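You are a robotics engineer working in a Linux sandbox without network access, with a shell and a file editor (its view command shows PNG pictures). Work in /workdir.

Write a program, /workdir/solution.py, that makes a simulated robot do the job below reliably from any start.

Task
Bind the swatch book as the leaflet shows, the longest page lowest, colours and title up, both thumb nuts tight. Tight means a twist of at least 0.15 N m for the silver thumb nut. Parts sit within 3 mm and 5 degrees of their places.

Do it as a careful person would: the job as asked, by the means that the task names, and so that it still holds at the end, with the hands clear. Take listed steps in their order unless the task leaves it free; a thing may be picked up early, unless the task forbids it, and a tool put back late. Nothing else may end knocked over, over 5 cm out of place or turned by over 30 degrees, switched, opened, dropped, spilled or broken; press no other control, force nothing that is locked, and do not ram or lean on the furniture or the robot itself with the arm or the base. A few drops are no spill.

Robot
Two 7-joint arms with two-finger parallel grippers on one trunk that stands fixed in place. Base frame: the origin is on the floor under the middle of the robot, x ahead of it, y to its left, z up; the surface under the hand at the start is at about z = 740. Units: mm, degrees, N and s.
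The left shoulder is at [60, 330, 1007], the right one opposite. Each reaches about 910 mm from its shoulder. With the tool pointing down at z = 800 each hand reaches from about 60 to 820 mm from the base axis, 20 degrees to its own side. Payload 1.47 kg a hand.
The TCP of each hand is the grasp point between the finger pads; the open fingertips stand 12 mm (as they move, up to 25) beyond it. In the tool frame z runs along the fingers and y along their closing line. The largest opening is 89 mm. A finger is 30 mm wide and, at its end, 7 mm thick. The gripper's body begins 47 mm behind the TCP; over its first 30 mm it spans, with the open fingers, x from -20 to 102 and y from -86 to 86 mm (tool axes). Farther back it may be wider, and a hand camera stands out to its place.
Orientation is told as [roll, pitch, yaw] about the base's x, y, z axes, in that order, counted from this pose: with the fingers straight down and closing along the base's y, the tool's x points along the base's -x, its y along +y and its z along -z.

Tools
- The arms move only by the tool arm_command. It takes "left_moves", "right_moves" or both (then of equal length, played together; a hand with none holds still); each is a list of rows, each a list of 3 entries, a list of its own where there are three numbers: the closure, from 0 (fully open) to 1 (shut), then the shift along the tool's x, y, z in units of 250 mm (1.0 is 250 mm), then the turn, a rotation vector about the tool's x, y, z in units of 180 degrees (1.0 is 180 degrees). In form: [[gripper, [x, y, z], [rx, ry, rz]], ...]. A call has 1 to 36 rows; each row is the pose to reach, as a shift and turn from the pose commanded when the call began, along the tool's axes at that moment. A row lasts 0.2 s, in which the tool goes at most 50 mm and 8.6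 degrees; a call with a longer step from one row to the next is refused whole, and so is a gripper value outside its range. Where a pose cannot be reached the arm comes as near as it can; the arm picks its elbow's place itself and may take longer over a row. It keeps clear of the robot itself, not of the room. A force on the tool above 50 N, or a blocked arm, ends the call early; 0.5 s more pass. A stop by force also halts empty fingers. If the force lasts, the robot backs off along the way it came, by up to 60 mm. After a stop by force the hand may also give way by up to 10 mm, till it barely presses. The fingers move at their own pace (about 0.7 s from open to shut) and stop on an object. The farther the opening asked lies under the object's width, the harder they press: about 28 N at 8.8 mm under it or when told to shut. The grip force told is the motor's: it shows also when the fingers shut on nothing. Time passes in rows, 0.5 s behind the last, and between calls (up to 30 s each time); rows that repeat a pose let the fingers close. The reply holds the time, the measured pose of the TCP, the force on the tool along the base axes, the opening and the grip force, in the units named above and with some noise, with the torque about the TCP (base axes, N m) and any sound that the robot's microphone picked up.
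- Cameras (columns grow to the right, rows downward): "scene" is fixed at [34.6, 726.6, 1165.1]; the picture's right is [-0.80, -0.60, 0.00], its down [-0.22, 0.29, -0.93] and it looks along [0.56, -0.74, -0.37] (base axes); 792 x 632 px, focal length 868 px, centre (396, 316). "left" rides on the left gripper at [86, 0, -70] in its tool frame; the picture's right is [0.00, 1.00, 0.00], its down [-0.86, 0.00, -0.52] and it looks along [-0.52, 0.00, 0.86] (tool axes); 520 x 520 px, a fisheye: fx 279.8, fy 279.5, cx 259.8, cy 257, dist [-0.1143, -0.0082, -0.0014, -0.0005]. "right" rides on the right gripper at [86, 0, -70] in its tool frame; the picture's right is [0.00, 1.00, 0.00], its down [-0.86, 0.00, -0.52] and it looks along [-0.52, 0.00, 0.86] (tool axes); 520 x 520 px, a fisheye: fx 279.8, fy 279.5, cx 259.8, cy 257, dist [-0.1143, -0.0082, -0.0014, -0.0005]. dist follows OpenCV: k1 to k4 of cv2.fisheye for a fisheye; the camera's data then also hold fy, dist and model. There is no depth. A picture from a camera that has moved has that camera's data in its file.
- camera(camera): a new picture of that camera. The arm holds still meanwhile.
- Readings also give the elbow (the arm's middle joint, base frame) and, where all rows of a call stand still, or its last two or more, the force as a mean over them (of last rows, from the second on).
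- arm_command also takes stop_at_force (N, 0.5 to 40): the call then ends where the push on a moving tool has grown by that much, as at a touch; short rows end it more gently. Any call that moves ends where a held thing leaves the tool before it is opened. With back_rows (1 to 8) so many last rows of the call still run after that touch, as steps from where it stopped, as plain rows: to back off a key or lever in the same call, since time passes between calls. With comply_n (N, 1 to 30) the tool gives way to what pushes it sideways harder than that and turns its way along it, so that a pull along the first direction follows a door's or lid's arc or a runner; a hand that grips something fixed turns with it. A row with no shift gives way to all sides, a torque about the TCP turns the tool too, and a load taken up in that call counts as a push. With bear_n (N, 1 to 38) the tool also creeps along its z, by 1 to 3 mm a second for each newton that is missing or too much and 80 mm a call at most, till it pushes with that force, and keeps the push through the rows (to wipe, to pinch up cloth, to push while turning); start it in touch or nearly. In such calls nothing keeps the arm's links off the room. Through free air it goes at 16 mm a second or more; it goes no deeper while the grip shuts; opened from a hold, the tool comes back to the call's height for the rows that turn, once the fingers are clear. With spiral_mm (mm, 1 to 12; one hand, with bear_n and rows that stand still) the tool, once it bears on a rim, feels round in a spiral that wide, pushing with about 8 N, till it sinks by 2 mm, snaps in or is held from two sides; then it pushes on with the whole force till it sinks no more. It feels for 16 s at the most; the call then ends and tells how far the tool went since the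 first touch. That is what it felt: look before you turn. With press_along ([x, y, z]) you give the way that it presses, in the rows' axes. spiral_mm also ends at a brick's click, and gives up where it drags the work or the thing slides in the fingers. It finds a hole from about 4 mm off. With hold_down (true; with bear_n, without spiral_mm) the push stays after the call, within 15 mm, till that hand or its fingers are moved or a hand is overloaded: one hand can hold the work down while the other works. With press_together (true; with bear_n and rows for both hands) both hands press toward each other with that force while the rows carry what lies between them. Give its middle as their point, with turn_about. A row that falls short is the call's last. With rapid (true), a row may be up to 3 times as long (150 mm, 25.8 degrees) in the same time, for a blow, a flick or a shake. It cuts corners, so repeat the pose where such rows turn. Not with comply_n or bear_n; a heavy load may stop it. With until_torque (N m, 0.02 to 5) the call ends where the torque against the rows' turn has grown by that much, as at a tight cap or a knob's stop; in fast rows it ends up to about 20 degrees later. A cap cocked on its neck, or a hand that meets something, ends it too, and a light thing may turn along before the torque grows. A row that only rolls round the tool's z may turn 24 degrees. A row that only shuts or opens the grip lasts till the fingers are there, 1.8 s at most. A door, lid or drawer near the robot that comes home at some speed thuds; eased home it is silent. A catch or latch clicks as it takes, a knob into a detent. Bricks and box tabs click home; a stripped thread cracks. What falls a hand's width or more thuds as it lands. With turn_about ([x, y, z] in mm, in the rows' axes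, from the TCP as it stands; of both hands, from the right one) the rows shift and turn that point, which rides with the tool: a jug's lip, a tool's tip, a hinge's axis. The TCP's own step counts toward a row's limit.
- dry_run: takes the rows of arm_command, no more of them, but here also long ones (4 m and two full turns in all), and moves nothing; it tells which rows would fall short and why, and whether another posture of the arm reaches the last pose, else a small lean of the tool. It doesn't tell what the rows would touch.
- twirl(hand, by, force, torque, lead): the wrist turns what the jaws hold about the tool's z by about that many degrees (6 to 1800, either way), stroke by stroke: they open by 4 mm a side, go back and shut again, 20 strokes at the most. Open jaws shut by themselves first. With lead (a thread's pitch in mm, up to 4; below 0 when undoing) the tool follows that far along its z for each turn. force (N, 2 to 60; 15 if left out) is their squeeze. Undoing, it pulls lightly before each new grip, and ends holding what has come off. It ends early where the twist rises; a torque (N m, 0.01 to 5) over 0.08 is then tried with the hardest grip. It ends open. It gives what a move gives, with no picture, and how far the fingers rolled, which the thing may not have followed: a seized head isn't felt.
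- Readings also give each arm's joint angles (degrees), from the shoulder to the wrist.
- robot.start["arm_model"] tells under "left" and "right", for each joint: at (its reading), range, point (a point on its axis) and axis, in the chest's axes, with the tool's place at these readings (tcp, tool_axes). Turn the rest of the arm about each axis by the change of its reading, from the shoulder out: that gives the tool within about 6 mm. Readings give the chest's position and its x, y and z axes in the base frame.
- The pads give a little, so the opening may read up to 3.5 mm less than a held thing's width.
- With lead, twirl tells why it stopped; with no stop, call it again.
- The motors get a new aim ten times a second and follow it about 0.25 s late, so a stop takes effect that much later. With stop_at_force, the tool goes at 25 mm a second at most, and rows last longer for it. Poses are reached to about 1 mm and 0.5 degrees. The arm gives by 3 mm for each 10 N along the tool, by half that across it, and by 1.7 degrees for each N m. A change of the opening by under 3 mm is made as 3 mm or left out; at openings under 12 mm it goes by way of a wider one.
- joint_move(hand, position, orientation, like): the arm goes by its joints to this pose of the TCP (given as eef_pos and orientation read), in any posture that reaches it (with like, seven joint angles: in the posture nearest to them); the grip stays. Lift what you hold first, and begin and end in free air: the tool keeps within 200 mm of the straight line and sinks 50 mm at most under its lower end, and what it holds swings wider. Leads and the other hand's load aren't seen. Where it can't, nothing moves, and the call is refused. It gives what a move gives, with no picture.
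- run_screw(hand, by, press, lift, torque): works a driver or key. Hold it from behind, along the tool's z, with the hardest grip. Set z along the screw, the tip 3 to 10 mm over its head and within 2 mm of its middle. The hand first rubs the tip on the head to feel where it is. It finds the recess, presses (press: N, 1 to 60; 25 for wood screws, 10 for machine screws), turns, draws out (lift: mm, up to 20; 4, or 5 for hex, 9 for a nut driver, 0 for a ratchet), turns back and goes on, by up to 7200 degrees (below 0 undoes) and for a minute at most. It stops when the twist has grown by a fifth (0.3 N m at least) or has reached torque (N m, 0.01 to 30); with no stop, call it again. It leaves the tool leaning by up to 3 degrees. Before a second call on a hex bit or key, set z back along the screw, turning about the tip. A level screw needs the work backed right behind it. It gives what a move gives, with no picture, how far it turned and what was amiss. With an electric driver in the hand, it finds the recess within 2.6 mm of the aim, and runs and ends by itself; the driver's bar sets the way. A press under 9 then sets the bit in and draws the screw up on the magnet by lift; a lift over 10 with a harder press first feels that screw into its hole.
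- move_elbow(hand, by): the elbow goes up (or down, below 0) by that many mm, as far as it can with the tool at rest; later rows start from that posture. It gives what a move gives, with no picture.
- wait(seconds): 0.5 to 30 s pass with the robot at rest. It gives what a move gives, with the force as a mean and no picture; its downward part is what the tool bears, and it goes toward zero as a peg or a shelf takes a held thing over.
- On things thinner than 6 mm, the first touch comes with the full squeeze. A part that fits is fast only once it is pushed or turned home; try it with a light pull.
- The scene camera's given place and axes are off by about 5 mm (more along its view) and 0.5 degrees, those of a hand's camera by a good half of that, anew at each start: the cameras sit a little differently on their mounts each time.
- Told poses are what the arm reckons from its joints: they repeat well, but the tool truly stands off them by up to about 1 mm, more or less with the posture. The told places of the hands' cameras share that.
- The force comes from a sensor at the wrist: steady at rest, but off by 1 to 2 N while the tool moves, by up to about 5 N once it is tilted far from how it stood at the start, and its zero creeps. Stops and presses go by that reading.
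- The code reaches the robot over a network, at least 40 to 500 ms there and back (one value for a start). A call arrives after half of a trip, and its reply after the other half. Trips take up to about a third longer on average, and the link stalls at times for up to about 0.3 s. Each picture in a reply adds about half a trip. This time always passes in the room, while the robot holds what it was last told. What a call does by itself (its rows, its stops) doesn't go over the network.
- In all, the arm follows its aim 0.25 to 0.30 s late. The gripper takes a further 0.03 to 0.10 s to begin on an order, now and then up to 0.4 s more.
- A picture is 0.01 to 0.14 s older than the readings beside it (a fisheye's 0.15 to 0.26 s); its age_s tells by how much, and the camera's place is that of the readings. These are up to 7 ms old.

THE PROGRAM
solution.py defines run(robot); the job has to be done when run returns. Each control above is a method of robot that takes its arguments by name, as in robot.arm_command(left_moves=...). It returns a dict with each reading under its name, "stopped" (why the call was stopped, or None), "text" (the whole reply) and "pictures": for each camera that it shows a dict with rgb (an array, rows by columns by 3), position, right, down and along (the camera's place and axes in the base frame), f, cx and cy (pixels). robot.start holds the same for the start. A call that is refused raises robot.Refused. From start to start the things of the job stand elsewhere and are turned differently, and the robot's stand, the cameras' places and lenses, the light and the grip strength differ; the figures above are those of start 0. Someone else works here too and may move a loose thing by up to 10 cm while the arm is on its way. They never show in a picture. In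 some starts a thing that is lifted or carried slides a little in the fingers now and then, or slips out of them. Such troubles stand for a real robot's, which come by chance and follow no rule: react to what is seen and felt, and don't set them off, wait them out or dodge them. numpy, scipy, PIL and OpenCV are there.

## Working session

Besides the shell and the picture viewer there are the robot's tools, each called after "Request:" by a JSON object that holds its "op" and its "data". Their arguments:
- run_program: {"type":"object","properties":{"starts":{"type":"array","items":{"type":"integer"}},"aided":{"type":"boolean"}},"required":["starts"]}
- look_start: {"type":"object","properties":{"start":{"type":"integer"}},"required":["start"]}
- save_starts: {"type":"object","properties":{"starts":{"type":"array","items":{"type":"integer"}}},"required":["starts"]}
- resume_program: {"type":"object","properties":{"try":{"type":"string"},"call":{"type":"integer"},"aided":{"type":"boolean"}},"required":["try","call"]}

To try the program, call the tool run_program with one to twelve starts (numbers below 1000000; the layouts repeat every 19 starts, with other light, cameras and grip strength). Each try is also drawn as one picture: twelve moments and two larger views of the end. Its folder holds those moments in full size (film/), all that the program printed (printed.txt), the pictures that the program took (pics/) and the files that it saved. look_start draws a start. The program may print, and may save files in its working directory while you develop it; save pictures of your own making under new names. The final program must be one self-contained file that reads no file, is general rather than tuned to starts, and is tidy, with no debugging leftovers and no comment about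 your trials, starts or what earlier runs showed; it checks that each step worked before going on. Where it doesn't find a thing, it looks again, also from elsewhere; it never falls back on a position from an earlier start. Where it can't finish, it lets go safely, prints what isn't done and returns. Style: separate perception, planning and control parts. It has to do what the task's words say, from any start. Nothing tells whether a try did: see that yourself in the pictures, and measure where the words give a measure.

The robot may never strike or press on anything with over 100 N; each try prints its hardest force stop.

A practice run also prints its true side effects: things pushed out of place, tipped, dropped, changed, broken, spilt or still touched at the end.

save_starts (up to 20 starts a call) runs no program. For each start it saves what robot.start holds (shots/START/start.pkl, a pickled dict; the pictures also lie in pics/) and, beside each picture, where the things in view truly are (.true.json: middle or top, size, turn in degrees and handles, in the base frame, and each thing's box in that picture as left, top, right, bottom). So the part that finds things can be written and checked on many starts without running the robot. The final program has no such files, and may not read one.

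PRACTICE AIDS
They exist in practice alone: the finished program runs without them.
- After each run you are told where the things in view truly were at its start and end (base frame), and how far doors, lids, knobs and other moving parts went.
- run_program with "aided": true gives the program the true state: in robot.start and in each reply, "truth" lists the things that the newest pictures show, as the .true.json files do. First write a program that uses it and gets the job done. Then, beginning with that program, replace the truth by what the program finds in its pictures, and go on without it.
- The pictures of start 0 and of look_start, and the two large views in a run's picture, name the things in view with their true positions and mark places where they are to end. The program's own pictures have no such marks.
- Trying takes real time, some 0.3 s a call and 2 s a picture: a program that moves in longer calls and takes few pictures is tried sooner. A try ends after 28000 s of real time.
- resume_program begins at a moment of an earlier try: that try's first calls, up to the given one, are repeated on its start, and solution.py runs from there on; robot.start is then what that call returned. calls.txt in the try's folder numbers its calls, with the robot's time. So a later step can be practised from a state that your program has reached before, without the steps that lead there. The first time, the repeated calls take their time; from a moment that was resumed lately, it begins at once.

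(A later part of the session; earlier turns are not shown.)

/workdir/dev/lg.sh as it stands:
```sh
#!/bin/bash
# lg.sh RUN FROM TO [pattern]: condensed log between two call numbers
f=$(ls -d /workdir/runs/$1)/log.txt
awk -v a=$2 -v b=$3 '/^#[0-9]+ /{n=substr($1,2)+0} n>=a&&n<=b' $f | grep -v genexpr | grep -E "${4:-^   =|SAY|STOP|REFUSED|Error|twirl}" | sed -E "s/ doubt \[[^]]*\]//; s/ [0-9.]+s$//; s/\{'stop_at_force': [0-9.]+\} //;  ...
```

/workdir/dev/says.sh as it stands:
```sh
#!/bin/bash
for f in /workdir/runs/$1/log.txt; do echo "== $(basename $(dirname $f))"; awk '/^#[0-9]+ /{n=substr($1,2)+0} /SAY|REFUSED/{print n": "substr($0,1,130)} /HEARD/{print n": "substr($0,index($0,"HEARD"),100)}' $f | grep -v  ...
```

Request:
{"op": "run_program", "data": {"starts": [58,59,64,67,69,71,72,74,75,76,83,88]}}

```text
start 58: the program ran to its end; ended at 1009 s after 399 calls; force stops 0; side effects: none; picture: runs/014_start58/film.png
truly, at the start (base frame, mm): blue swatch page middle [646.0, 297.0, 760.0], turned -75.0 degrees; teal swatch page middle [582.0, -128.0, 760.0], turned -80.0 degrees; orange swatch page middle [670.0, -108.0, 760.0], turned -76.0 degrees; pink swatch page middle [558.0, 277.0, 760.0], turned -79.0 degrees; black book cover middle [748.0, -90.0, 761.0], turned -78.0 degrees; silver thumb nut middle [682.0, 185.0, 755.0], turned -13.0 degrees; silver thumb nut middle [518.0, 216.0, 755.0], turned -160.0 degrees; swatch book back middle [628.0, 88.0, 763.0], turned -77.0 degrees; grey project board middle [621.0, 86.0, 749.0], turned -77.0 degrees
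truly, at the end (base frame, mm): blue swatch page middle [634.0, 89.0, 755.0], turned -78.0 degrees; teal swatch page middle [638.0, 89.0, 758.0], turned -78.0 degrees; orange swatch page middle [642.0, 91.0, 761.0], turned -78.0 degrees; pink swatch page middle [645.0, 91.0, 764.0], turned -78.0 degrees; black book cover middle [649.0, 92.0, 768.0], turned -78.0 degrees; silver thumb nut middle [660.0, 43.0, 777.0], turned -131.0 degrees; silver thumb nut middle [639.0, 141.0, 777.0], turned 104.0 degrees
The swatch book is bound. [399 calls, 1009.3 s, real 3280]

start 59: the program ran to its end; ended at 1098 s after 466 calls; force stops 0; side effects: none; picture: runs/014_start59/film.png
truly, at the start (base frame, mm): blue swatch page middle [707.0, 297.0, 760.0], turned -75.0 degrees; teal swatch page middle [644.0, -127.0, 760.0], turned -80.0 degrees; orange swatch page middle [732.0, -107.0, 760.0], turned -76.0 degrees; pink swatch page middle [619.0, 277.0, 760.0], turned -79.0 degrees; black book cover middle [810.0, -90.0, 761.0], turned -78.0 degrees; silver thumb nut middle [494.0, 328.0, 755.0], turned 67.0 degrees; silver thumb nut middle [556.0, 19.0, 755.0], turned -175.0 degrees
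truly, at the end (base frame, mm): blue swatch page middle [694.0, 89.0, 755.0], turned -77.0 degrees; teal swatch page middle [698.0, 90.0, 758.0], turned -77.0 degrees; orange swatch page middle [702.0, 91.0, 761.0], turned -77.0 degrees; pink swatch page middle [706.0, 92.0, 764.0], turned -77.0 degrees; black book cover middle [710.0, 93.0, 768.0], turned -77.0 degrees; silver thumb nut middle [699.0, 142.0, 777.0], turned -99.0 degrees; silver thumb nut middle [721.0, 44.0, 777.0], turned -19.0 degrees
cover: the cover stands on a post | The swatch book is bound. [466 calls, 1098.2 s, real 3518]

start 64: the program ran to its end; ended at 1294 s after 556 calls; force stops 0; side effects: none; picture: runs/014_start64/film.png
truly, at the start (base frame, mm): blue swatch page middle [534.0, 173.0, 760.0], turned -92.0 degrees; teal swatch page middle [348.0, -214.0, 760.0], turned -97.0 degrees; orange swatch page middle [438.0, -221.0, 760.0], turned -93.0 degrees; pink swatch page middle [444.0, 180.0, 760.0], turned -96.0 degrees; black book cover middle [518.0, -227.0, 761.0], turned -95.0 degrees; silver thumb nut middle [310.0, 245.0, 750.0], turned 119.0 degrees; silver thumb nut middle [308.0, -29.0, 755.0], turned -154.0 degrees; swatch book back middle [455.0, -21.0, 763.0], turned -94.0 degrees; grey project board middle [448.0, -21.0, 749.0], turned -94.0 degrees; swatch book leaflet middle [732.0, -78.0, 873.0], turned -96.0 degrees
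truly, at the end (base frame, mm): blue swatch page middle [464.0, -19.0, 755.0], turned -96.0 degrees; teal swatch page middle [468.0, -18.0, 758.0], turned -96.0 degrees; orange swatch page middle [472.0, -19.0, 761.0], turned -96.0 degrees; pink swatch page middle [475.0, -20.0, 764.0], turned -96.0 degrees; black book cover middle [479.0, -20.0, 768.0], turned -96.0 degrees; silver thumb nut middle [474.0, -70.0, 777.0], turned 89.0 degrees; silver thumb nut middle [485.0, 29.0, 777.0], turned 69.0 degrees; black hand wheel middle [583.0, 737.0, 782.0], turned -105.0 degrees; beech feed block middle [469.0, 761.0, 765.0], turned -91.0 degrees; parts rest middle [590.0, 827.0, 751.0], turned -94.0 degrees; white bed plate middle [613.0, 850.0, 765.0], turned -4.0 degrees
left thumb nut: the nut isn't where it was | left thumb nut: the nut isn't where it was | right thumb nut: the thumb nut isn't in the fingers | The swatch book is bound. [556 calls, 1293.5 s, real 4153]

start 67: the program ran to its end; ended at 928 s after 365 calls; force stops 0; side effects: none; picture: runs/014_start67/film.png
truly, at the start (base frame, mm): blue swatch page middle [505.0, 235.0, 760.0], turned -82.0 degrees; teal swatch page middle [394.0, -179.0, 760.0], turned -87.0 degrees; orange swatch page middle [484.0, -170.0, 760.0], turned -83.0 degrees; pink swatch page middle [416.0, 225.0, 760.0], turned -86.0 degrees; black book cover middle [563.0, -161.0, 761.0], turned -85.0 degrees; silver thumb nut middle [366.0, 32.0, 755.0], turned 139.0 degrees; silver thumb nut middle [402.0, -65.0, 755.0], turned -39.0 degrees; swatch book back middle [464.0, 29.0, 763.0], turned -84.0 degrees; grey project board middle [457.0, 29.0, 749.0], turned -84.0 degrees; swatch book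 leaflet middle [721.0, 89.0, 873.0], turned -85.0 degrees
truly, at the end (base frame, mm): blue swatch page middle [469.0, 30.0, 755.0], turned -84.0 degrees; teal swatch page middle [474.0, 32.0, 758.0], turned -85.0 degrees; orange swatch page middle [478.0, 31.0, 761.0], turned -85.0 degrees; pink swatch page middle [481.0, 32.0, 764.0], turned -85.0 degrees; black book cover middle [486.0, 32.0, 768.0], turned -84.0 degrees; silver thumb nut middle [481.0, 82.0, 777.0], turned 11.0 degrees; silver thumb nut middle [491.0, -18.0, 777.0], turned 121.0 degrees; beech feed block middle [334.0, 801.0, 765.0], turned -81.0 degrees
The swatch book is bound. [365 calls, 927.8 s, real 3106]

start 69: the program ran to its end; ended at 1088 s after 443 calls; force stops 0; side effects: none; picture: runs/014_start69/film.png
truly, at the start (base frame, mm): blue swatch page middle [582.0, 337.0, 760.0], turned -77.0 degrees; teal swatch page middle [507.0, -85.0, 760.0], turned -82.0 degrees; orange swatch page middle [595.0, -68.0, 760.0], turned -78.0 degrees; pink swatch page middle [494.0, 320.0, 760.0], turned -81.0 degrees; black book cover middle [673.0, -52.0, 761.0], turned -80.0 degrees; silver thumb nut middle [395.0, 110.0, 751.0], turned 129.0 degrees; silver thumb nut middle [644.0, 367.0, 755.0], turned 20.0 degrees; swatch book back middle [558.0, 129.0, 763.0], turned -79.0 degrees; grey project board middle [552.0, 128.0, 749.0], turned -79.0 degrees; swatch book leaflet middle [815.0, 176.0, 873.0], turned -78.0 degrees
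truly, at the end (base frame, mm): blue swatch page middle [564.0, 131.0, 755.0], turned -80.0 degrees; teal swatch page middle [569.0, 131.0, 758.0], turned -80.0 degrees; orange swatch page middle [573.0, 133.0, 761.0], turned -80.0 degrees; pink swatch page middle [576.0, 133.0, 764.0], turned -79.0 degrees; black book cover middle [580.0, 134.0, 768.0], turned -79.0 degrees; silver thumb nut middle [571.0, 183.0, 777.0], turned 153.0 degrees; silver thumb nut middle [589.0, 85.0, 777.0], turned -137.0 degrees; swatch book back middle [560.0, 130.0, 763.0], turned -80.0 degrees; grey project board middle [552.0, 128.0, 749.0], turned -79.0 degrees; black hand wheel middle [478.0, 894.0, 782.0], turned -89.0 degrees; cream t-shirt middle [771.0, -786.0, 770.0], its own corners (two of the hem, then the upper outer ends) [[722.0, -813.0, 741.0], [722.0, -749.0, 741.0], [735.0, -696.0, 741.0], [818.0, -795.0, 741.0]], the middle of its top edge [750.0, -738.0, 773.0], 22% lying open
The swatch book is bound. [443 calls, 1087.7 s, real 3448]

start 71: the program ran to its end; ended at 926 s after 381 calls; force stops 0; side effects: none; picture: runs/014_start71/film.png
truly, at the start (base frame, mm): blue swatch page middle [643.0, 167.0, 760.0], turned -90.0 degrees; teal swatch page middle [477.0, -229.0, 760.0], turned -95.0 degrees; orange swatch page middle [567.0, -231.0, 760.0], turned -91.0 degrees; pink swatch page middle [553.0, 170.0, 760.0], turned -94.0 degrees; black book cover middle [647.0, -233.0, 761.0], turned -93.0 degrees; silver thumb nut middle [435.0, 275.0, 755.0], turned 4.0 degrees; silver thumb nut middle [449.0, 108.0, 755.0], turned 25.0 degrees; swatch book back middle [574.0, -31.0, 763.0], turned -92.0 degrees; grey project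 board middle [568.0, -31.0, 749.0], turned -92.0 degrees
truly, at the end (base frame, mm): blue swatch page middle [578.0, -32.0, 755.0], turned -94.0 degrees; teal swatch page middle [582.0, -32.0, 758.0], turned -94.0 degrees; orange swatch page middle [587.0, -32.0, 761.0], turned -94.0 degrees; pink swatch page middle [590.0, -32.0, 764.0], turned -93.0 degrees; black book cover middle [594.0, -33.0, 768.0], turned -93.0 degrees; silver thumb nut middle [598.0, 17.0, 777.0], turned -172.0 degrees; silver thumb nut middle [591.0, -83.0, 777.0], turned 159.0 degrees; beech feed block middle [549.0, 751.0, 765.0], turned -89.0 degrees; black hand wheel middle [663.0, 733.0, 782.0], turned -102.0 degrees; black bearing clamp middle [531.0, 831.0, 748.0], turned -88.0 degrees; parts rest middle [665.0, 823.0, 751.0], turned -92.0 degrees; silver bearing block middle [532.0, 881.0, 759.0], turned -91.0 degrees; white bed plate middle [688.0, 847.0, 765.0], turned -2.0 degrees
The swatch book is bound. [381 calls, 925.7 s, real 3084]

start 72: the program ran to its end; ended at 1230 s after 481 calls; force stops 0; side effects: none; picture: runs/014_start72/film.png
truly, at the start (base frame, mm): blue swatch page middle [524.0, 214.0, 760.0], turned -86.0 degrees; teal swatch page middle [383.0, -191.0, 760.0], turned -91.0 degrees; orange swatch page middle [473.0, -188.0, 760.0], turned -87.0 degrees; pink swatch page middle [434.0, 211.0, 760.0], turned -90.0 degrees; black book cover middle [553.0, -185.0, 761.0], turned -89.0 degrees; silver thumb nut middle [372.0, 290.0, 755.0], turned 37.0 degrees; silver thumb nut middle [388.0, 71.0, 755.0], turned 26.0 degrees; swatch book back middle [467.0, 12.0, 763.0], turned -88.0 degrees; grey project board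 middle [461.0, 12.0, 749.0], turned -88.0 degrees
truly, at the end (base frame, mm): blue swatch page middle [474.0, 11.0, 755.0], turned -90.0 degrees; teal swatch page middle [478.0, 12.0, 758.0], turned -91.0 degrees; orange swatch page middle [482.0, 11.0, 761.0], turned -90.0 degrees; pink swatch page middle [486.0, 12.0, 764.0], turned -90.0 degrees; black book cover middle [490.0, 12.0, 768.0], turned -90.0 degrees; silver thumb nut middle [491.0, 62.0, 777.0], turned 40.0 degrees; silver thumb nut middle [490.0, -38.0, 777.0], turned 161.0 degrees
left thumb nut: the thumb nut isn't in the fingers | left thumb nut: the nut sits askew in the fingers | left thumb nut: the thumb nut isn't in the fingers | The swatch book is bound. [481 calls, 1230.1 s, real 4013]

start 74: the program ran to its end; ended at 1001 s after 362 calls; force stops 0; side effects: none; picture: runs/014_start74/film.png
truly, at the start (base frame, mm): blue swatch page middle [639.0, 270.0, 760.0], turned -84.0 degrees; teal swatch page middle [512.0, -140.0, 760.0], turned -89.0 degrees; orange swatch page middle [602.0, -133.0, 760.0], turned -85.0 degrees; pink swatch page middle [549.0, 264.0, 760.0], turned -88.0 degrees; black book cover middle [682.0, -128.0, 761.0], turned -87.0 degrees; silver thumb nut middle [479.0, 63.0, 755.0], turned 22.0 degrees; silver thumb nut middle [672.0, -8.0, 755.0], turned -115.0 degrees; swatch book back middle [590.0, 66.0, 763.0], turned -86.0 degrees; grey project board middle [583.0, 66.0, 749.0], turned -86.0 degrees
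truly, at the end (base frame, mm): blue swatch page middle [596.0, 66.0, 755.0], turned -87.0 degrees; teal swatch page middle [601.0, 67.0, 758.0], turned -87.0 degrees; orange swatch page middle [605.0, 66.0, 761.0], turned -87.0 degrees; pink swatch page middle [608.0, 66.0, 764.0], turned -87.0 degrees; black book cover middle [613.0, 67.0, 768.0], turned -87.0 degrees; silver thumb nut middle [611.0, 116.0, 777.0], turned -110.0 degrees; silver thumb nut middle [615.0, 17.0, 777.0], turned 10.0 degrees
The swatch book is bound. [362 calls, 1000.4 s, real 3374]

start 75: the program ran to its end; ended at 931 s after 365 calls; force stops 0; side effects: none; picture: runs/014_start75/film.png
truly, at the start (base frame, mm): blue swatch page middle [656.0, 170.0, 760.0], turned -88.0 degrees; teal swatch page middle [501.0, -230.0, 760.0], turned -93.0 degrees; orange swatch page middle [591.0, -230.0, 760.0], turned -89.0 degrees; pink swatch page middle [566.0, 170.0, 760.0], turned -92.0 degrees; black book cover middle [671.0, -230.0, 761.0], turned -91.0 degrees; silver thumb nut middle [511.0, 177.0, 755.0], turned -93.0 degrees; silver thumb nut middle [463.0, -99.0, 755.0], turned 30.0 degrees; swatch book back middle [592.0, -30.0, 763.0], turned -90.0 degrees; grey project board middle [586.0, -30.0, 749.0], turned -90.0 degrees
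truly, at the end (base frame, mm): blue swatch page middle [597.0, -30.0, 755.0], turned -92.0 degrees; teal swatch page middle [601.0, -29.0, 758.0], turned -92.0 degrees; orange swatch page middle [605.0, -29.0, 761.0], turned -92.0 degrees; pink swatch page middle [609.0, -30.0, 764.0], turned -92.0 degrees; black book cover middle [613.0, -30.0, 768.0], turned -92.0 degrees; silver thumb nut middle [615.0, 20.0, 777.0], turned 105.0 degrees; silver thumb nut middle [611.0, -80.0, 777.0], turned 178.0 degrees; beech feed block middle [545.0, 751.0, 765.0], turned -87.0 degrees; black hand wheel middle [660.0, 736.0, 782.0], turned -100.0 degrees; black bearing clamp middle [525.0, 831.0, 748.0], turned -87.0 degrees; parts rest middle [660.0, 826.0, 751.0], turned -90.0 degrees; silver bearing block middle [525.0, 881.0, 759.0], turned -90.0 degrees; white bed plate middle [682.0, 851.0, 765.0], turned 0.0 degrees
The swatch book is bound. [365 calls, 930.9 s, real 3367]

start 76: the program ran to its end; ended at 1074 s after 465 calls; force stops 0; side effects: none; picture: runs/014_start76/film.png
truly, at the start (base frame, mm): blue swatch page middle [612.0, 275.0, 760.0], turned -80.0 degrees; teal swatch page middle [512.0, -142.0, 760.0], turned -85.0 degrees; orange swatch page middle [601.0, -130.0, 760.0], turned -81.0 degrees; pink swatch page middle [523.0, 263.0, 760.0], turned -84.0 degrees; black book cover middle [680.0, -119.0, 761.0], turned -83.0 degrees; silver thumb nut middle [671.0, 306.0, 755.0], turned -129.0 degrees; silver thumb nut middle [395.0, 175.0, 748.0], turned 153.0 degrees; swatch book back middle [576.0, 68.0, 763.0], turned -82.0 degrees; grey project board middle [569.0, 67.0, 749.0], turned -82.0 degrees; swatch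 book leaflet middle [848.0, 92.0, 873.0], turned -82.0 degrees
truly, at the end (base frame, mm): blue swatch page middle [581.0, 68.0, 755.0], turned -85.0 degrees; teal swatch page middle [585.0, 68.0, 758.0], turned -85.0 degrees; orange swatch page middle [589.0, 68.0, 761.0], turned -85.0 degrees; pink swatch page middle [593.0, 69.0, 764.0], turned -84.0 degrees; black book cover middle [597.0, 69.0, 768.0], turned -85.0 degrees; silver thumb nut middle [602.0, 19.0, 777.0], turned 143.0 degrees; silver thumb nut middle [593.0, 119.0, 777.0], turned 160.0 degrees; black hand wheel middle [541.0, 837.0, 782.0], turned -93.0 degrees; beech feed block middle [425.0, 836.0, 765.0], turned -79.0 degrees
pink page: the pink page stands on a post | The swatch book is bound. [465 calls, 1073.7 s, real 3301]

start 83: the program ran to its end; ended at 1101 s after 409 calls; force stops 0; side effects: none; picture: runs/014_start83/film.png
truly, at the start (base frame, mm): blue swatch page middle [534.0, 173.0, 760.0], turned -92.0 degrees; teal swatch page middle [348.0, -214.0, 760.0], turned -97.0 degrees; orange swatch page middle [438.0, -221.0, 760.0], turned -93.0 degrees; pink swatch page middle [444.0, 180.0, 760.0], turned -96.0 degrees; black book cover middle [518.0, -227.0, 761.0], turned -95.0 degrees; silver thumb nut middle [310.0, 245.0, 750.0], turned 119.0 degrees; silver thumb nut middle [308.0, -29.0, 755.0], turned -154.0 degrees; swatch book back middle [455.0, -21.0, 763.0], turned -94.0 degrees; grey project board middle [448.0, -21.0, 749.0], turned -94.0 degrees; swatch book leaflet middle [732.0, -78.0, 873.0], turned -96.0 degrees
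truly, at the end (base frame, mm): blue swatch page middle [460.0, -20.0, 755.0], turned -95.0 degrees; teal swatch page middle [465.0, -20.0, 758.0], turned -95.0 degrees; orange swatch page middle [469.0, -21.0, 761.0], turned -95.0 degrees; pink swatch page middle [472.0, -21.0, 764.0], turned -95.0 degrees; black book cover middle [476.0, -22.0, 768.0], turned -95.0 degrees; silver thumb nut middle [481.0, 27.0, 777.0], turned -70.0 degrees; silver thumb nut middle [472.0, -72.0, 777.0], turned -14.0 degrees; black hand wheel middle [583.0, 737.0, 782.0], turned -105.0 degrees; beech feed block middle [469.0, 761.0, 765.0], turned -91.0 degrees; parts rest middle [589.0, 827.0, 751.0], turned -94.0 degrees; black bearing clamp middle [455.0, 842.0, 748.0], turned -91.0 degrees; white bed plate middle [613.0, 850.0, 765.0], turned -4.0 degrees; silver bearing block middle [459.0, 892.0, 759.0], turned -94.0 degrees
The swatch book is bound. [409 calls, 1101.2 s, real 3430]

start 88: the program ran to its end; ended at 1283 s after 497 calls; force stops 0; side effects: none; picture: runs/014_start88/film.png
truly, at the start (base frame, mm): blue swatch page middle [582.0, 337.0, 760.0], turned -77.0 degrees; teal swatch page middle [507.0, -85.0, 760.0], turned -82.0 degrees; orange swatch page middle [595.0, -68.0, 760.0], turned -78.0 degrees; pink swatch page middle [494.0, 320.0, 760.0], turned -81.0 degrees; black book cover middle [673.0, -52.0, 761.0], turned -80.0 degrees; silver thumb nut middle [395.0, 110.0, 751.0], turned 129.0 degrees; silver thumb nut middle [644.0, 367.0, 755.0], turned 20.0 degrees; swatch book back middle [558.0, 129.0, 763.0], turned -79.0 degrees; grey project board middle [552.0, 128.0, 749.0], turned -79.0 degrees
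truly, at the end (base frame, mm): blue swatch page middle [565.0, 130.0, 755.0], turned -80.0 degrees; teal swatch page middle [569.0, 131.0, 758.0], turned -80.0 degrees; orange swatch page middle [573.0, 132.0, 761.0], turned -80.0 degrees; pink swatch page middle [576.0, 133.0, 764.0], turned -80.0 degrees; black book cover middle [581.0, 133.0, 768.0], turned -80.0 degrees; silver thumb nut middle [572.0, 182.0, 777.0], turned 147.0 degrees; silver thumb nut middle [589.0, 84.0, 777.0], turned -54.0 degrees; swatch book back middle [561.0, 129.0, 763.0], turned -80.0 degrees; black hand wheel middle [478.0, 894.0, 782.0], turned -89.0 degrees; grey project board middle [552.0, 128.0, 749.0], turned -79.0 degrees; cream t-shirt middle [771.0, -786.0, 770.0], its own corners (two of the hem, then the upper outer ends) [[722.0, -813.0, 741.0], [722.0, -749.0, 741.0], [735.0, -696.0, 741.0], [818.0, -795.0, 741.0]], the middle of its top edge [750.0, -738.0, 773.0], 22% lying open
left thumb nut: the thumb nut isn't in the fingers | left thumb nut: the thumb nut isn't in the fingers | The swatch book is bound. [497 calls, 1283.2 s, real 3618]
```

```bash
cd /workdir/dev; cp p*.py bak/; ./says.sh '014*'; W=170 ./lg.sh 014_start72 195 330 '^   = (best_nut|upright|small|fit_held)|SAY|STOP|REFUSED|set_jaws<take|HEARD'
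```

```text
== 014_start58
== 014_start59
239: SAY To thread the cover: the cover stands on a post
== 014_start64
243: SAY To tighten the left thumb nut: the nut isn't where it was
277: SAY To tighten the left thumb nut: the nut isn't where it was
452: SAY To tighten the right thumb nut: the thumb nut isn't in the fingers
== 014_start67
== 014_start69
== 014_start71
== 014_start72
219: SAY To tighten the left thumb nut: the thumb nut isn't in the fingers
264: SAY To tighten the left thumb nut: the nut sits askew in the fingers
291: SAY To tighten the left thumb nut: the thumb nut isn't in the fingers
== 014_start74
== 014_start75
== 014_start76
179: SAY To thread the pink page: the pink page stands on a post
== 014_start83
== 014_start88
264: SAY To tighten the left thumb nut: the thumb nut isn't in the fingers
298: SAY To tighten the left thumb nut: the thumb nut isn't in the fingers
#198 t297 r 16 feel pos [488.0 13.6 790.5] rpy [-0.4 -0.1 -87.8] w 26.8 F [-0.1 -0.1 1.0] J [44 28 -6 108 5 42 -56] STOP stopped in row 16
   = best_nut_fit<examine_nut [373.2 290.9 762.7] yaw -54.5 tilt 5.0 out 0.99 marks 1.00 n 120
#214 t321 l 1 set_jaws<take<pick<fetch_nut pos [370.6 294.0 841.8] rpy [0.0 -0.1 33.5] w 40.4 F [-0.1 0.0 -0.1] J [55 -27 -51 157 -31 45 -116]
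#219 t331 l 1 set_jaws<take<pick<fetch_nut pos [374.0 290.3 777.1] rpy [-0.1 0.1 104.8] w 14.4 F [-0.1 -0.4 -0.3] J [48 -6 -43 160 -10 24 -60]
SAY To tighten the left thumb nut: the thumb nut isn't in the fingers
   = upright_nuts<find_nuts [[366.0 201.0] [390.0 70.0]]
   = small_things<find_nuts [[369.0 203.0]]
   = best_nut_fit<examine_nut [367.4 200.9 761.8] yaw -0.2 tilt 4.1 out 1.00 marks 1.00 n 120
   = best_nut_fit<examine_nut [367.6 200.8 761.2] yaw 4.1 tilt 3.1 out 1.00 marks 1.00 n 120
#248 t380 l 1 set_jaws<take<pick<fetch_nut pos [367.8 200.8 841.3] rpy [0.2 -0.1 17.4] w 40.0 F [0.0 0.0 -0.2] J [26 -13 -3 154 -1 39 -138]
#253 t391 l 1 set_jaws<take<pick<fetch_nut pos [368.5 200.9 775.6] rpy [0.0 0.0 89.8] w 23.7 F [0.1 -0.3 -0.2] J [17 -1 5 156 0 24 -67]
#258 t404 l 18 feel<gauge_nut<start_nut pos [486.7 29.7 794.7] rpy [0.0 -0.1 -80.0] w 23.1 F [-0.1 -0.4 0.3] J [33 23 1 116 -1 39 135] STOP stopped in row 18
   = fit_held_nut<fit_load [486.8 30.2 783.6] yaw -80.0 tilt 0.1 out 0.80 marks 1.00 n 50 held [0.5 0.3 11.1]
   = fit_held_nut<fit_load [484.6 62.0 806.3] yaw -77.3 tilt 0.4 out 0.74 marks 1.00 n 49 held [0.4 0.1 11.0]
SAY To tighten the left thumb nut: the nut sits askew in the fingers
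#267 t420 l 20 feel<put_down<lay_aside<withdraw<recover pos [368.6 201.9 773.0] rpy [-0.1 -0.2 151.4] w 23.1 F [-0.3 -0.2 0.6] J [20 0 2 156 0 24 -5] STOP stopped in row 
   = best_nut_fit<examine_nut [369.4 202.3 761.8] yaw -1.1 tilt 3.4 out 0.99 marks 1.00 n 120
#283 t447 l 1 set_jaws<take<pick<fetch_nut pos [368.6 202.4 842.2] rpy [-0.3 0.1 17.6] w 40.4 F [-0.1 -0.4 0.0] J [30 -14 -8 154 -2 39 -138]
#289 t458 l 1 set_jaws<take<pick<fetch_nut pos [370.2 202.4 776.5] rpy [-0.1 -0.2 90.1] w 23.1 F [-0.1 -0.3 -0.1] J [22 -1 0 156 0 24 -67]
#291 t463 l 20 arrive<gauge_nut<start_nut pos [419.8 127.9 820.0] rpy [0.0 -0.1 172.1] w 14.4 F [-0.4 -0.3 -0.1] J [21 3 7 139 0 36 22]  STOP stopped in row 11: the held 
SAY To tighten the left thumb nut: the thumb nut isn't in the fingers
   = upright_nuts<find_nuts [[390.0 70.0] [411.0 143.0]]
   = small_things<find_nuts [[412.0 137.0]]
   = best_nut_fit<examine_nut [411.0 141.8 761.0] yaw -8.5 tilt 4.0 out 1.00 marks 1.00 n 120
   = best_nut_fit<examine_nut [411.2 142.1 760.8] yaw -8.3 tilt 2.9 out 1.00 marks 1.00 n 120
#319 t512 l 1 set_jaws<take<pick<fetch_nut pos [411.6 142.1 840.5] rpy [0.1 -0.1 12.0] w 40.0 F [-0.5 -0.7 0.4] J [19 -1 9 141 0 39 -139]
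#329 t526 l 1 set_jaws<take<pick<fetch_nut pos [411.3 142.3 775.7] rpy [0.0 -0.1 60.0] w 23.7 F [-0.7 0.0 0.0] J [19 8 8 143 -2 27 -89]
```

View /workdir/runs/014_start72/film.png

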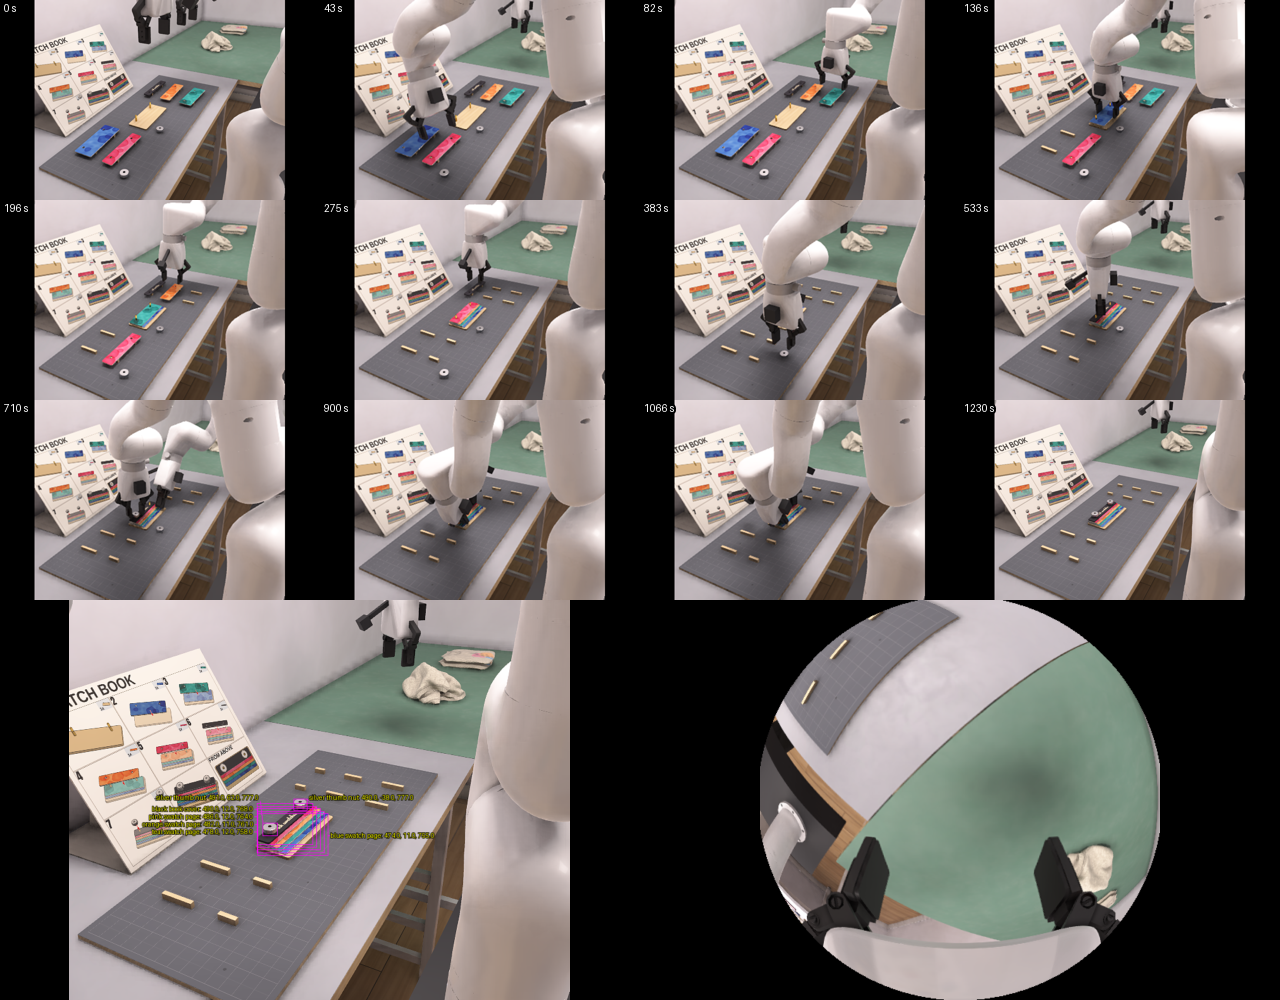

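```bash
cd /workdir/dev; P='^   = (best_nut|upright|small|fit_held)|SAY|STOP|REFUSED|HEARD'; F='s/ F \[.*\] J \[[^]]*\]//'; W=150 ./lg.sh 014_start64 200 345 "$P" | sed -E "$F"; echo; W=150 ./lg.sh 014_start64 420 500 "$P"| sed -E "$F"; echo ==88;  W=150 ./lg.sh 014_start88 205 345 "$P"| sed -E "$F"
```

```text
   = upright_nuts<find_nuts [[305.0 -28.0]]
   = small_things<find_nuts [[309.0 -29.0] [305.0 243.0]]
   = best_nut_fit<examine_nut [306.8 -28.8 765.4] yaw -46.5 tilt 2.7 out 0.95 marks 1.00 n 120
   = best_nut_fit<examine_nut [305.5 245.1 754.5] yaw 179.1 tilt 42.2 out 0.79 marks 1.00 n 120
   = best_nut_fit<examine_nut [305.2 244.9 755.2] yaw 175.5 tilt 42.2 out 0.75 marks 1.00 n 180
   = best_nut_fit<examine_nut None
   = best_nut_fit<examine_nut None
SAY To tighten the left thumb nut: the nut isn't where it was
   = upright_nuts<find_nuts [[305.0 -29.0]]
   = small_things<find_nuts [[305.0 243.0]]
   = best_nut_fit<examine_nut [305.6 245.2 754.0] yaw -179.4 tilt 41.2 out 0.79 marks 1.00 n 120
   = best_nut_fit<examine_nut [305.4 245.0 754.8] yaw 179.8 tilt 41.5 out 0.72 marks 0.98 n 180
   = best_nut_fit<examine_nut None
   = best_nut_fit<examine_nut None
SAY To tighten the left thumb nut: the nut isn't where it was
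   = upright_nuts<find_nuts [[305.0 -29.0]]
   = small_things<find_nuts [[305.0 243.0]]
   = best_nut_fit<examine_nut None
   = best_nut_fit<examine_nut None
   = best_nut_fit<examine_nut [308.9 -29.3 761.7] yaw 8.3 tilt 0.4 out 0.99 marks 1.00 n 120
#318 t493 l 18 feel<gauge_nut<start_nut pos [476.2 -8.1 798.5] rpy [-0.1 -0.1 -84.3] w 23.9 STOP stopped in 
   = fit_held_nut<fit_load [475.9 -7.5 783.8] yaw -84.3 tilt 0.1 out 0.67 marks 1.00 n 52 held [0.7 -0.1 14.7]
   = fit_held_nut<fit_load [478.3 25.7 805.4] yaw -80.9 tilt 0.0 out 0.81 marks 1.00 n 51 held [0.4 -0.2 14.7]
#326 t501 l 10 feel<probe_post<start_nut pos [481.0 25.8 804.5] rpy [-0.1 0.0 -80.9] w 23.6 STOP stopped in 
   = fit_held_nut<fit_load [480.3 26.0 789.8] yaw -80.9 tilt 0.1 out 0.78 marks 1.00 n 52 held [0.3 -0.6 14.7]
#332 t511 r 17 feel<hold_book<start_nut pos [431.3 -85.7 786.2] rpy [-32.1 0.2 176.0] w 0.0 STOP stopped in

   = best_nut_fit<examine_nut [303.1 243.7 758.0] yaw 176.7 tilt 42.3 out 0.96 marks 1.00 n 120
#433 t853 r 20 feel<put_down<lay_aside<fetch_nut pos [358.1 233.1 777.3] rpy [0.1 29.9 -122.8] w 23.6 STOP 
   = best_nut_fit<examine_nut [362.6 241.2 766.2] yaw 151.5 tilt 2.1 out 0.99 marks 0.97 n 120
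#452 t883 r 20 arrive<gauge_nut<start_nut pos [401.3 145.7 820.8] rpy [-0.1 0.1 -126.9] w 14.4  STOP stopped i
SAY To tighten the right thumb nut: the thumb nut isn't in the fingers
   = upright_nuts<find_nuts [[398.0 162.0] [498.0 25.0] [498.0 51.0]]
   = small_things<find_nuts [[400.0 164.0] [600.0 -48.0] [599.0 -77.0]]
   = best_nut_fit<examine_nut [397.7 162.4 761.4] yaw -1.8 tilt 2.4 out 0.97 marks 1.00 n 120
   = best_nut_fit<examine_nut [395.3 162.3 765.8] yaw -92.1 tilt 3.1 out 1.00 marks 1.00 n 120
#494 t962 r 18 feel<gauge_nut<start_nut pos [476.8 -34.1 801.8] rpy [0.0 -0.2 80.9] w 23.6 STOP stopped i
   = fit_held_nut<fit_load [477.0 -34.7 785.6] yaw 80.9 tilt 0.2 out 0.84 marks 1.00 n 51 held [0.5 -0.4 16.2]
   = fit_held_nut<fit_load [473.4 -67.0 806.9] yaw 77.1 tilt 0.3 out 0.90 marks 1.00 n 49 held [0.5 0.1 16.2]
==88
   = upright_nuts<find_nuts []
   = small_things<find_nuts [[387.0 107.0]]
   = best_nut_fit<examine_nut [389.6 108.6 755.8] yaw -156.3 tilt 57.5 out 0.67 marks 0.88 n 120
   = best_nut_fit<examine_nut [389.6 108.6 755.8] yaw -156.3 tilt 57.5 out 0.67 marks 0.88 n 120
   = best_nut_fit<examine_nut [389.5 108.7 756.3] yaw -175.1 tilt 56.7 out 0.91 marks 0.78 n 120
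   = best_nut_fit<examine_nut [389.5 108.7 756.3] yaw -175.1 tilt 56.7 out 0.91 marks 0.78 n 120
#247 t427 l 20 feel<put_down<lay_aside<fetch_nut pos [437.6 123.0 777.5] rpy [0.0 30.0 141.8] w 23.6 STOP
   = best_nut_fit<examine_nut [445.2 116.8 762.4] yaw 0.1 tilt 4.4 out 1.00 marks 1.00 n 120
SAY To tighten the left thumb nut: the thumb nut isn't in the fingers
   = upright_nuts<find_nuts [[418.0 206.0]]
   = small_things<find_nuts [[419.0 206.0]]
   = best_nut_fit<examine_nut [417.5 205.8 762.6] yaw -0.9 tilt 4.6 out 1.00 marks 1.00 n 120
   = best_nut_fit<examine_nut [417.6 205.9 762.7] yaw 11.0 tilt 3.7 out 1.00 marks 1.00 n 120
#298 t519 l 4 move<rise<take<pick<fetch_nut pos [417.3 205.9 820.2] rpy [-0.2 0.2 89.7] w 14.0  STOP stoppe
SAY To tighten the left thumb nut: the thumb nut isn't in the fingers
   = upright_nuts<find_nuts [[418.0 206.0]]
   = small_things<find_nuts [[419.0 206.0]]
   = best_nut_fit<examine_nut [417.6 206.1 762.6] yaw 14.0 tilt 3.2 out 1.00 marks 1.00 n 120
   = best_nut_fit<examine_nut [417.7 206.1 762.5] yaw -12.9 tilt 2.2 out 1.00 marks 1.00 n 120
#334 t595 l 18 feel<gauge_nut<start_nut pos [573.8 151.1 796.9] rpy [0.3 0.0 -64.4] w 23.2 STOP stopped in 
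   = fit_held_nut<fit_load [574.2 150.9 784.5] yaw -64.4 tilt 0.3 out 0.76 marks 1.00 n 49 held [-0.5 0.2 12.4]
   = fit_held_nut<fit_load [568.0 182.7 804.5] yaw -61.0 tilt 0.1 out 0.77 marks 1.00 n 50 held [-0.4 0.3 12.4]
#342 t605 l 10 feel<probe_post<start_nut pos [569.0 182.1 802.5] rpy [0.1 -0.1 -61.0] w 23.2 STOP stopped
   = fit_held_nut<fit_load [569.8 181.7 790.1] yaw -61.0 tilt 0.1 out 0.74 marks 1.00 n 50 held [-0.7 0.5 12.4]
```

```bash
cd /workdir/dev; F='s/ F \[.*\] J \[[^]]*\]//'; W=250 ./lg.sh 014_start59 220 272 '^   = |SAY|STOP|settle |feel ' | sed -E "$F"; echo; W=250 ./lg.sh 014_start76 158 212 '^   = |SAY|STOP|settle |feel '| sed -E "$F"
```

```text
   = best_plate_fit<locate cover [649.4 -126.9 763.3] yaw -80.5 tilt 0.2 out 0.69 marks 1.00 n 248
   = fit_plate<fit_load cover [667.9 55.4 799.4] yaw -77.2 tilt 3.2 out 0.92 marks 1.00 n 212 moved [0.4 0.5 -0.5]
   = fit_plate<sight_load book back [639.6 59.7 753.9] yaw -77.4 tilt 0.0 out 1.00 marks 1.00 n 126 moved [0.6 -0.3 -0.1]
#239 t338 r 16 feel pos [659.0 64.3 799.2] rpy [2.0 -0.5 -77.0] w 26.8 STOP stopped in row 8
SAY To thread the cover: the cover stands on a post
#243 t346 r 20 feel<put_down<lay_aside<withdraw<recover pos [650.1 -127.3 781.4] rpy [0.0 -0.5 -80.1] w 26.8 STOP stopped in row 16
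   = best_plate_fit<locate cover [649.9 -127.0 763.8] yaw -80.5 tilt 0.3 out 0.76 marks 1.00 n 248
   = fit_plate<fit_load cover [669.2 53.2 797.1] yaw -78.3 tilt 3.1 out 0.93 marks 1.00 n 214 moved [0.7 -0.3 -0.9]
   = fit_plate<sight_load book back [639.6 59.5 754.0] yaw -77.4 tilt 0.0 out 1.00 marks 1.00 n 127 moved [-0.0 -0.2 0.0]
#271 t387 r 16 feel pos [658.4 64.1 791.4] rpy [2.1 -0.4 -76.8] w 27.2 STOP stopped in row 16

   = best_plate_fit<locate orange page [588.7 69.8 764.3] yaw -82.6 tilt 0.3 out 1.00 marks 0.54 n 184
   = fit_plate<locate_book book back [575.9 68.4 754.8] yaw -82.8 tilt 0.0 out 0.97 marks 0.97 n 95 moved [-0.8 0.1 0.8]
   = best_plate_fit<locate pink page [522.9 262.6 761.6] yaw -84.3 tilt 0.2 out 1.00 marks 1.00 n 176
   = fit_plate<fit_load pink page [600.0 84.2 797.5] yaw -82.1 tilt 0.5 out 1.00 marks 0.91 n 144 moved [-0.1 -0.0 -0.7]
   = fit_plate<sight_load book back [575.2 67.5 752.9] yaw -82.3 tilt 0.0 out 1.00 marks 1.00 n 124 moved [-0.7 -0.9 -0.0]
#179 t230 l 19 feel pos [591.4 68.3 798.4] rpy [0.4 -0.6 97.9] w 34.9 STOP stopped in row 7
SAY To thread the pink page: the pink page stands on a post
#183 t238 l 20 feel<put_down<lay_aside<withdraw<recover pos [523.7 261.7 780.2] rpy [0.2 -0.1 95.8] w 34.9 STOP stopped in row 17
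   = best_plate_fit<locate pink page [523.9 262.4 761.3] yaw -84.1 tilt 0.2 out 1.00 marks 0.94 n 176
   = fit_plate<fit_load pink page [598.9 83.3 798.0] yaw -82.2 tilt 0.1 out 1.00 marks 0.88 n 143 moved [0.3 0.3 0.3]
   = fit_plate<sight_load book back [575.3 67.7 752.9] yaw -82.3 tilt 0.0 out 1.00 marks 1.00 n 122 moved [0.1 0.2 -0.1]
#210 t274 l 19 feel pos [591.6 69.9 787.2] rpy [0.2 -0.3 97.7] w 34.9 STOP stopped in row 16
```

```bash
cd /workdir/dev; W=170 ./lg.sh 014_start64 420 492 'examine_nut |fit_nut<exam|set_jaws<take|look<look_from<exam' | grep -v "^#[0-9]* PIC" | grep -v ' look_from<' | tail -22;  grep -h fit_camera /workdir/runs/014_start64/log.txt
```

```text
#420 t823 r 1 look<look_from<examine_nut<fetch_nut pos [306.3 243.9 833.0] rpy [0.1 -0.2 -162.7] w 88.7 F [-0.3 0.3 0.2] J [64 38 3 85 -2 56 50]
   = best_nut_fit<examine_nut [303.1 243.7 758.0] yaw 176.7 tilt 42.3 out 0.96 marks 1.00 n 120
#422 t827 r 1 set_jaws<take<pick<fetch_nut pos [306.3 243.9 833.0] rpy [0.1 -0.2 -162.7] w 40.0 F [-0.3 0.2 0.2] J [64 38 3 85 -2 56 50]
#429 t841 r 1 set_jaws<take<pick<fetch_nut pos [307.9 244.6 774.3] rpy [0.2 0.0 14.1] w 23.6 F [-0.5 0.1 0.5] J [41 48 32 86 -30 54 -110]
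#440 t863 r 1 look<look_from<examine_nut<fetch_nut pos [398.3 206.2 862.6] rpy [-0.1 0.0 -48.1] w 88.7 F [-0.1 0.5 0.6] J [38 40 26 80 -18 63 -63]
#443 t867 r 1 look<look_from<examine_nut<fetch_nut pos [365.0 243.2 841.3] rpy [0.2 -0.1 22.1] w 88.7 F [-0.3 0.5 0.4] J [36 48 38 75 -30 65 -124]
   = best_nut_fit<examine_nut [362.6 241.2 766.2] yaw 151.5 tilt 2.1 out 0.99 marks 0.97 n 120
   = fit_nut<examine_nut [362.7 241.2 766.1] yaw 151.5 tilt 0.0 out 0.99 marks 0.80 n 120 moved [0.2 0.0 -0.1]
#445 t870 r 1 set_jaws<take<pick<fetch_nut pos [365.0 243.2 841.3] rpy [0.2 -0.1 22.1] w 40.3 F [-0.4 0.5 0.3] J [36 48 38 75 -30 65 -124]
#450 t879 r 1 set_jaws<take<pick<fetch_nut pos [363.8 241.7 781.0] rpy [0.0 0.0 -44.9] w 23.9 F [-0.7 0.8 0.4] J [44 49 24 78 -22 56 -60]
#468 t914 l 1 look<look_from<examine_nut<find_nuts<fetch_nut pos [402.8 211.7 862.2] rpy [0.1 -0.2 83.4] w 88.7 F [0.6 0.7 0.6] J [16 -11 2 147 0 43 -77]
#471 t917 l 1 look<look_from<examine_nut<find_nuts<fetch_nut pos [397.7 162.0 842.0] rpy [0.0 -0.1 13.9] w 88.7 F [0.7 0.8 0.5] J [25 -5 0 146 0 39 -139]
   = best_nut_fit<examine_nut [397.7 162.4 761.4] yaw -1.8 tilt 2.4 out 0.97 marks 1.00 n 120
   = fit_nut<examine_nut [397.8 162.4 761.2] yaw -1.8 tilt 0.0 out 0.96 marks 1.00 n 120 moved [0.1 0.0 -0.1]
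#475 t929 r 1 look<look_from<examine_nut<fetch_nut pos [426.6 122.7 862.3] rpy [0.2 0.0 -54.5] w 88.7 F [-0.5 0.3 0.3] J [31 29 23 97 -13 55 -65]
#478 t933 r 1 look<look_from<examine_nut<fetch_nut pos [397.2 162.4 840.4] rpy [-0.1 0.1 15.6] w 88.7 F [-0.5 0.3 0.2] J [27 37 35 93 -24 57 -124]
   = best_nut_fit<examine_nut [395.3 162.3 765.8] yaw -92.1 tilt 3.1 out 1.00 marks 1.00 n 120
   = fit_nut<examine_nut [395.4 162.3 765.6] yaw -92.1 tilt 0.0 out 0.97 marks 1.00 n 120 moved [0.1 0.1 -0.2]
#480 t936 r 1 set_jaws<take<pick<fetch_nut pos [397.2 162.4 840.4] rpy [-0.1 0.1 15.6] w 40.3 F [-0.4 0.1 -0.1] J [27 37 35 93 -24 57 -124]
#490 t950 r 1 set_jaws<take<pick<fetch_nut pos [395.7 161.7 780.6] rpy [-0.3 0.1 -60.1] w 23.6 F [-0.2 0.5 0.3] J [38 39 20 96 -16 48 -53]
   = fit_camera_mount<calibrate [0.5, 1.4, 0.2] [-0.08, 0.42, -0.48] [444.4, 180.0, 762.2] yaw -95.8 tilt 0.3 1.00 0.2s
   = fit_camera_mount<calibrate [1.8, -1.5, 0.3] [-0.03, 0.64, -0.68] [437.1, -219.6, 763.7] yaw -92.5 tilt 0.3 0.99 0.2s
```

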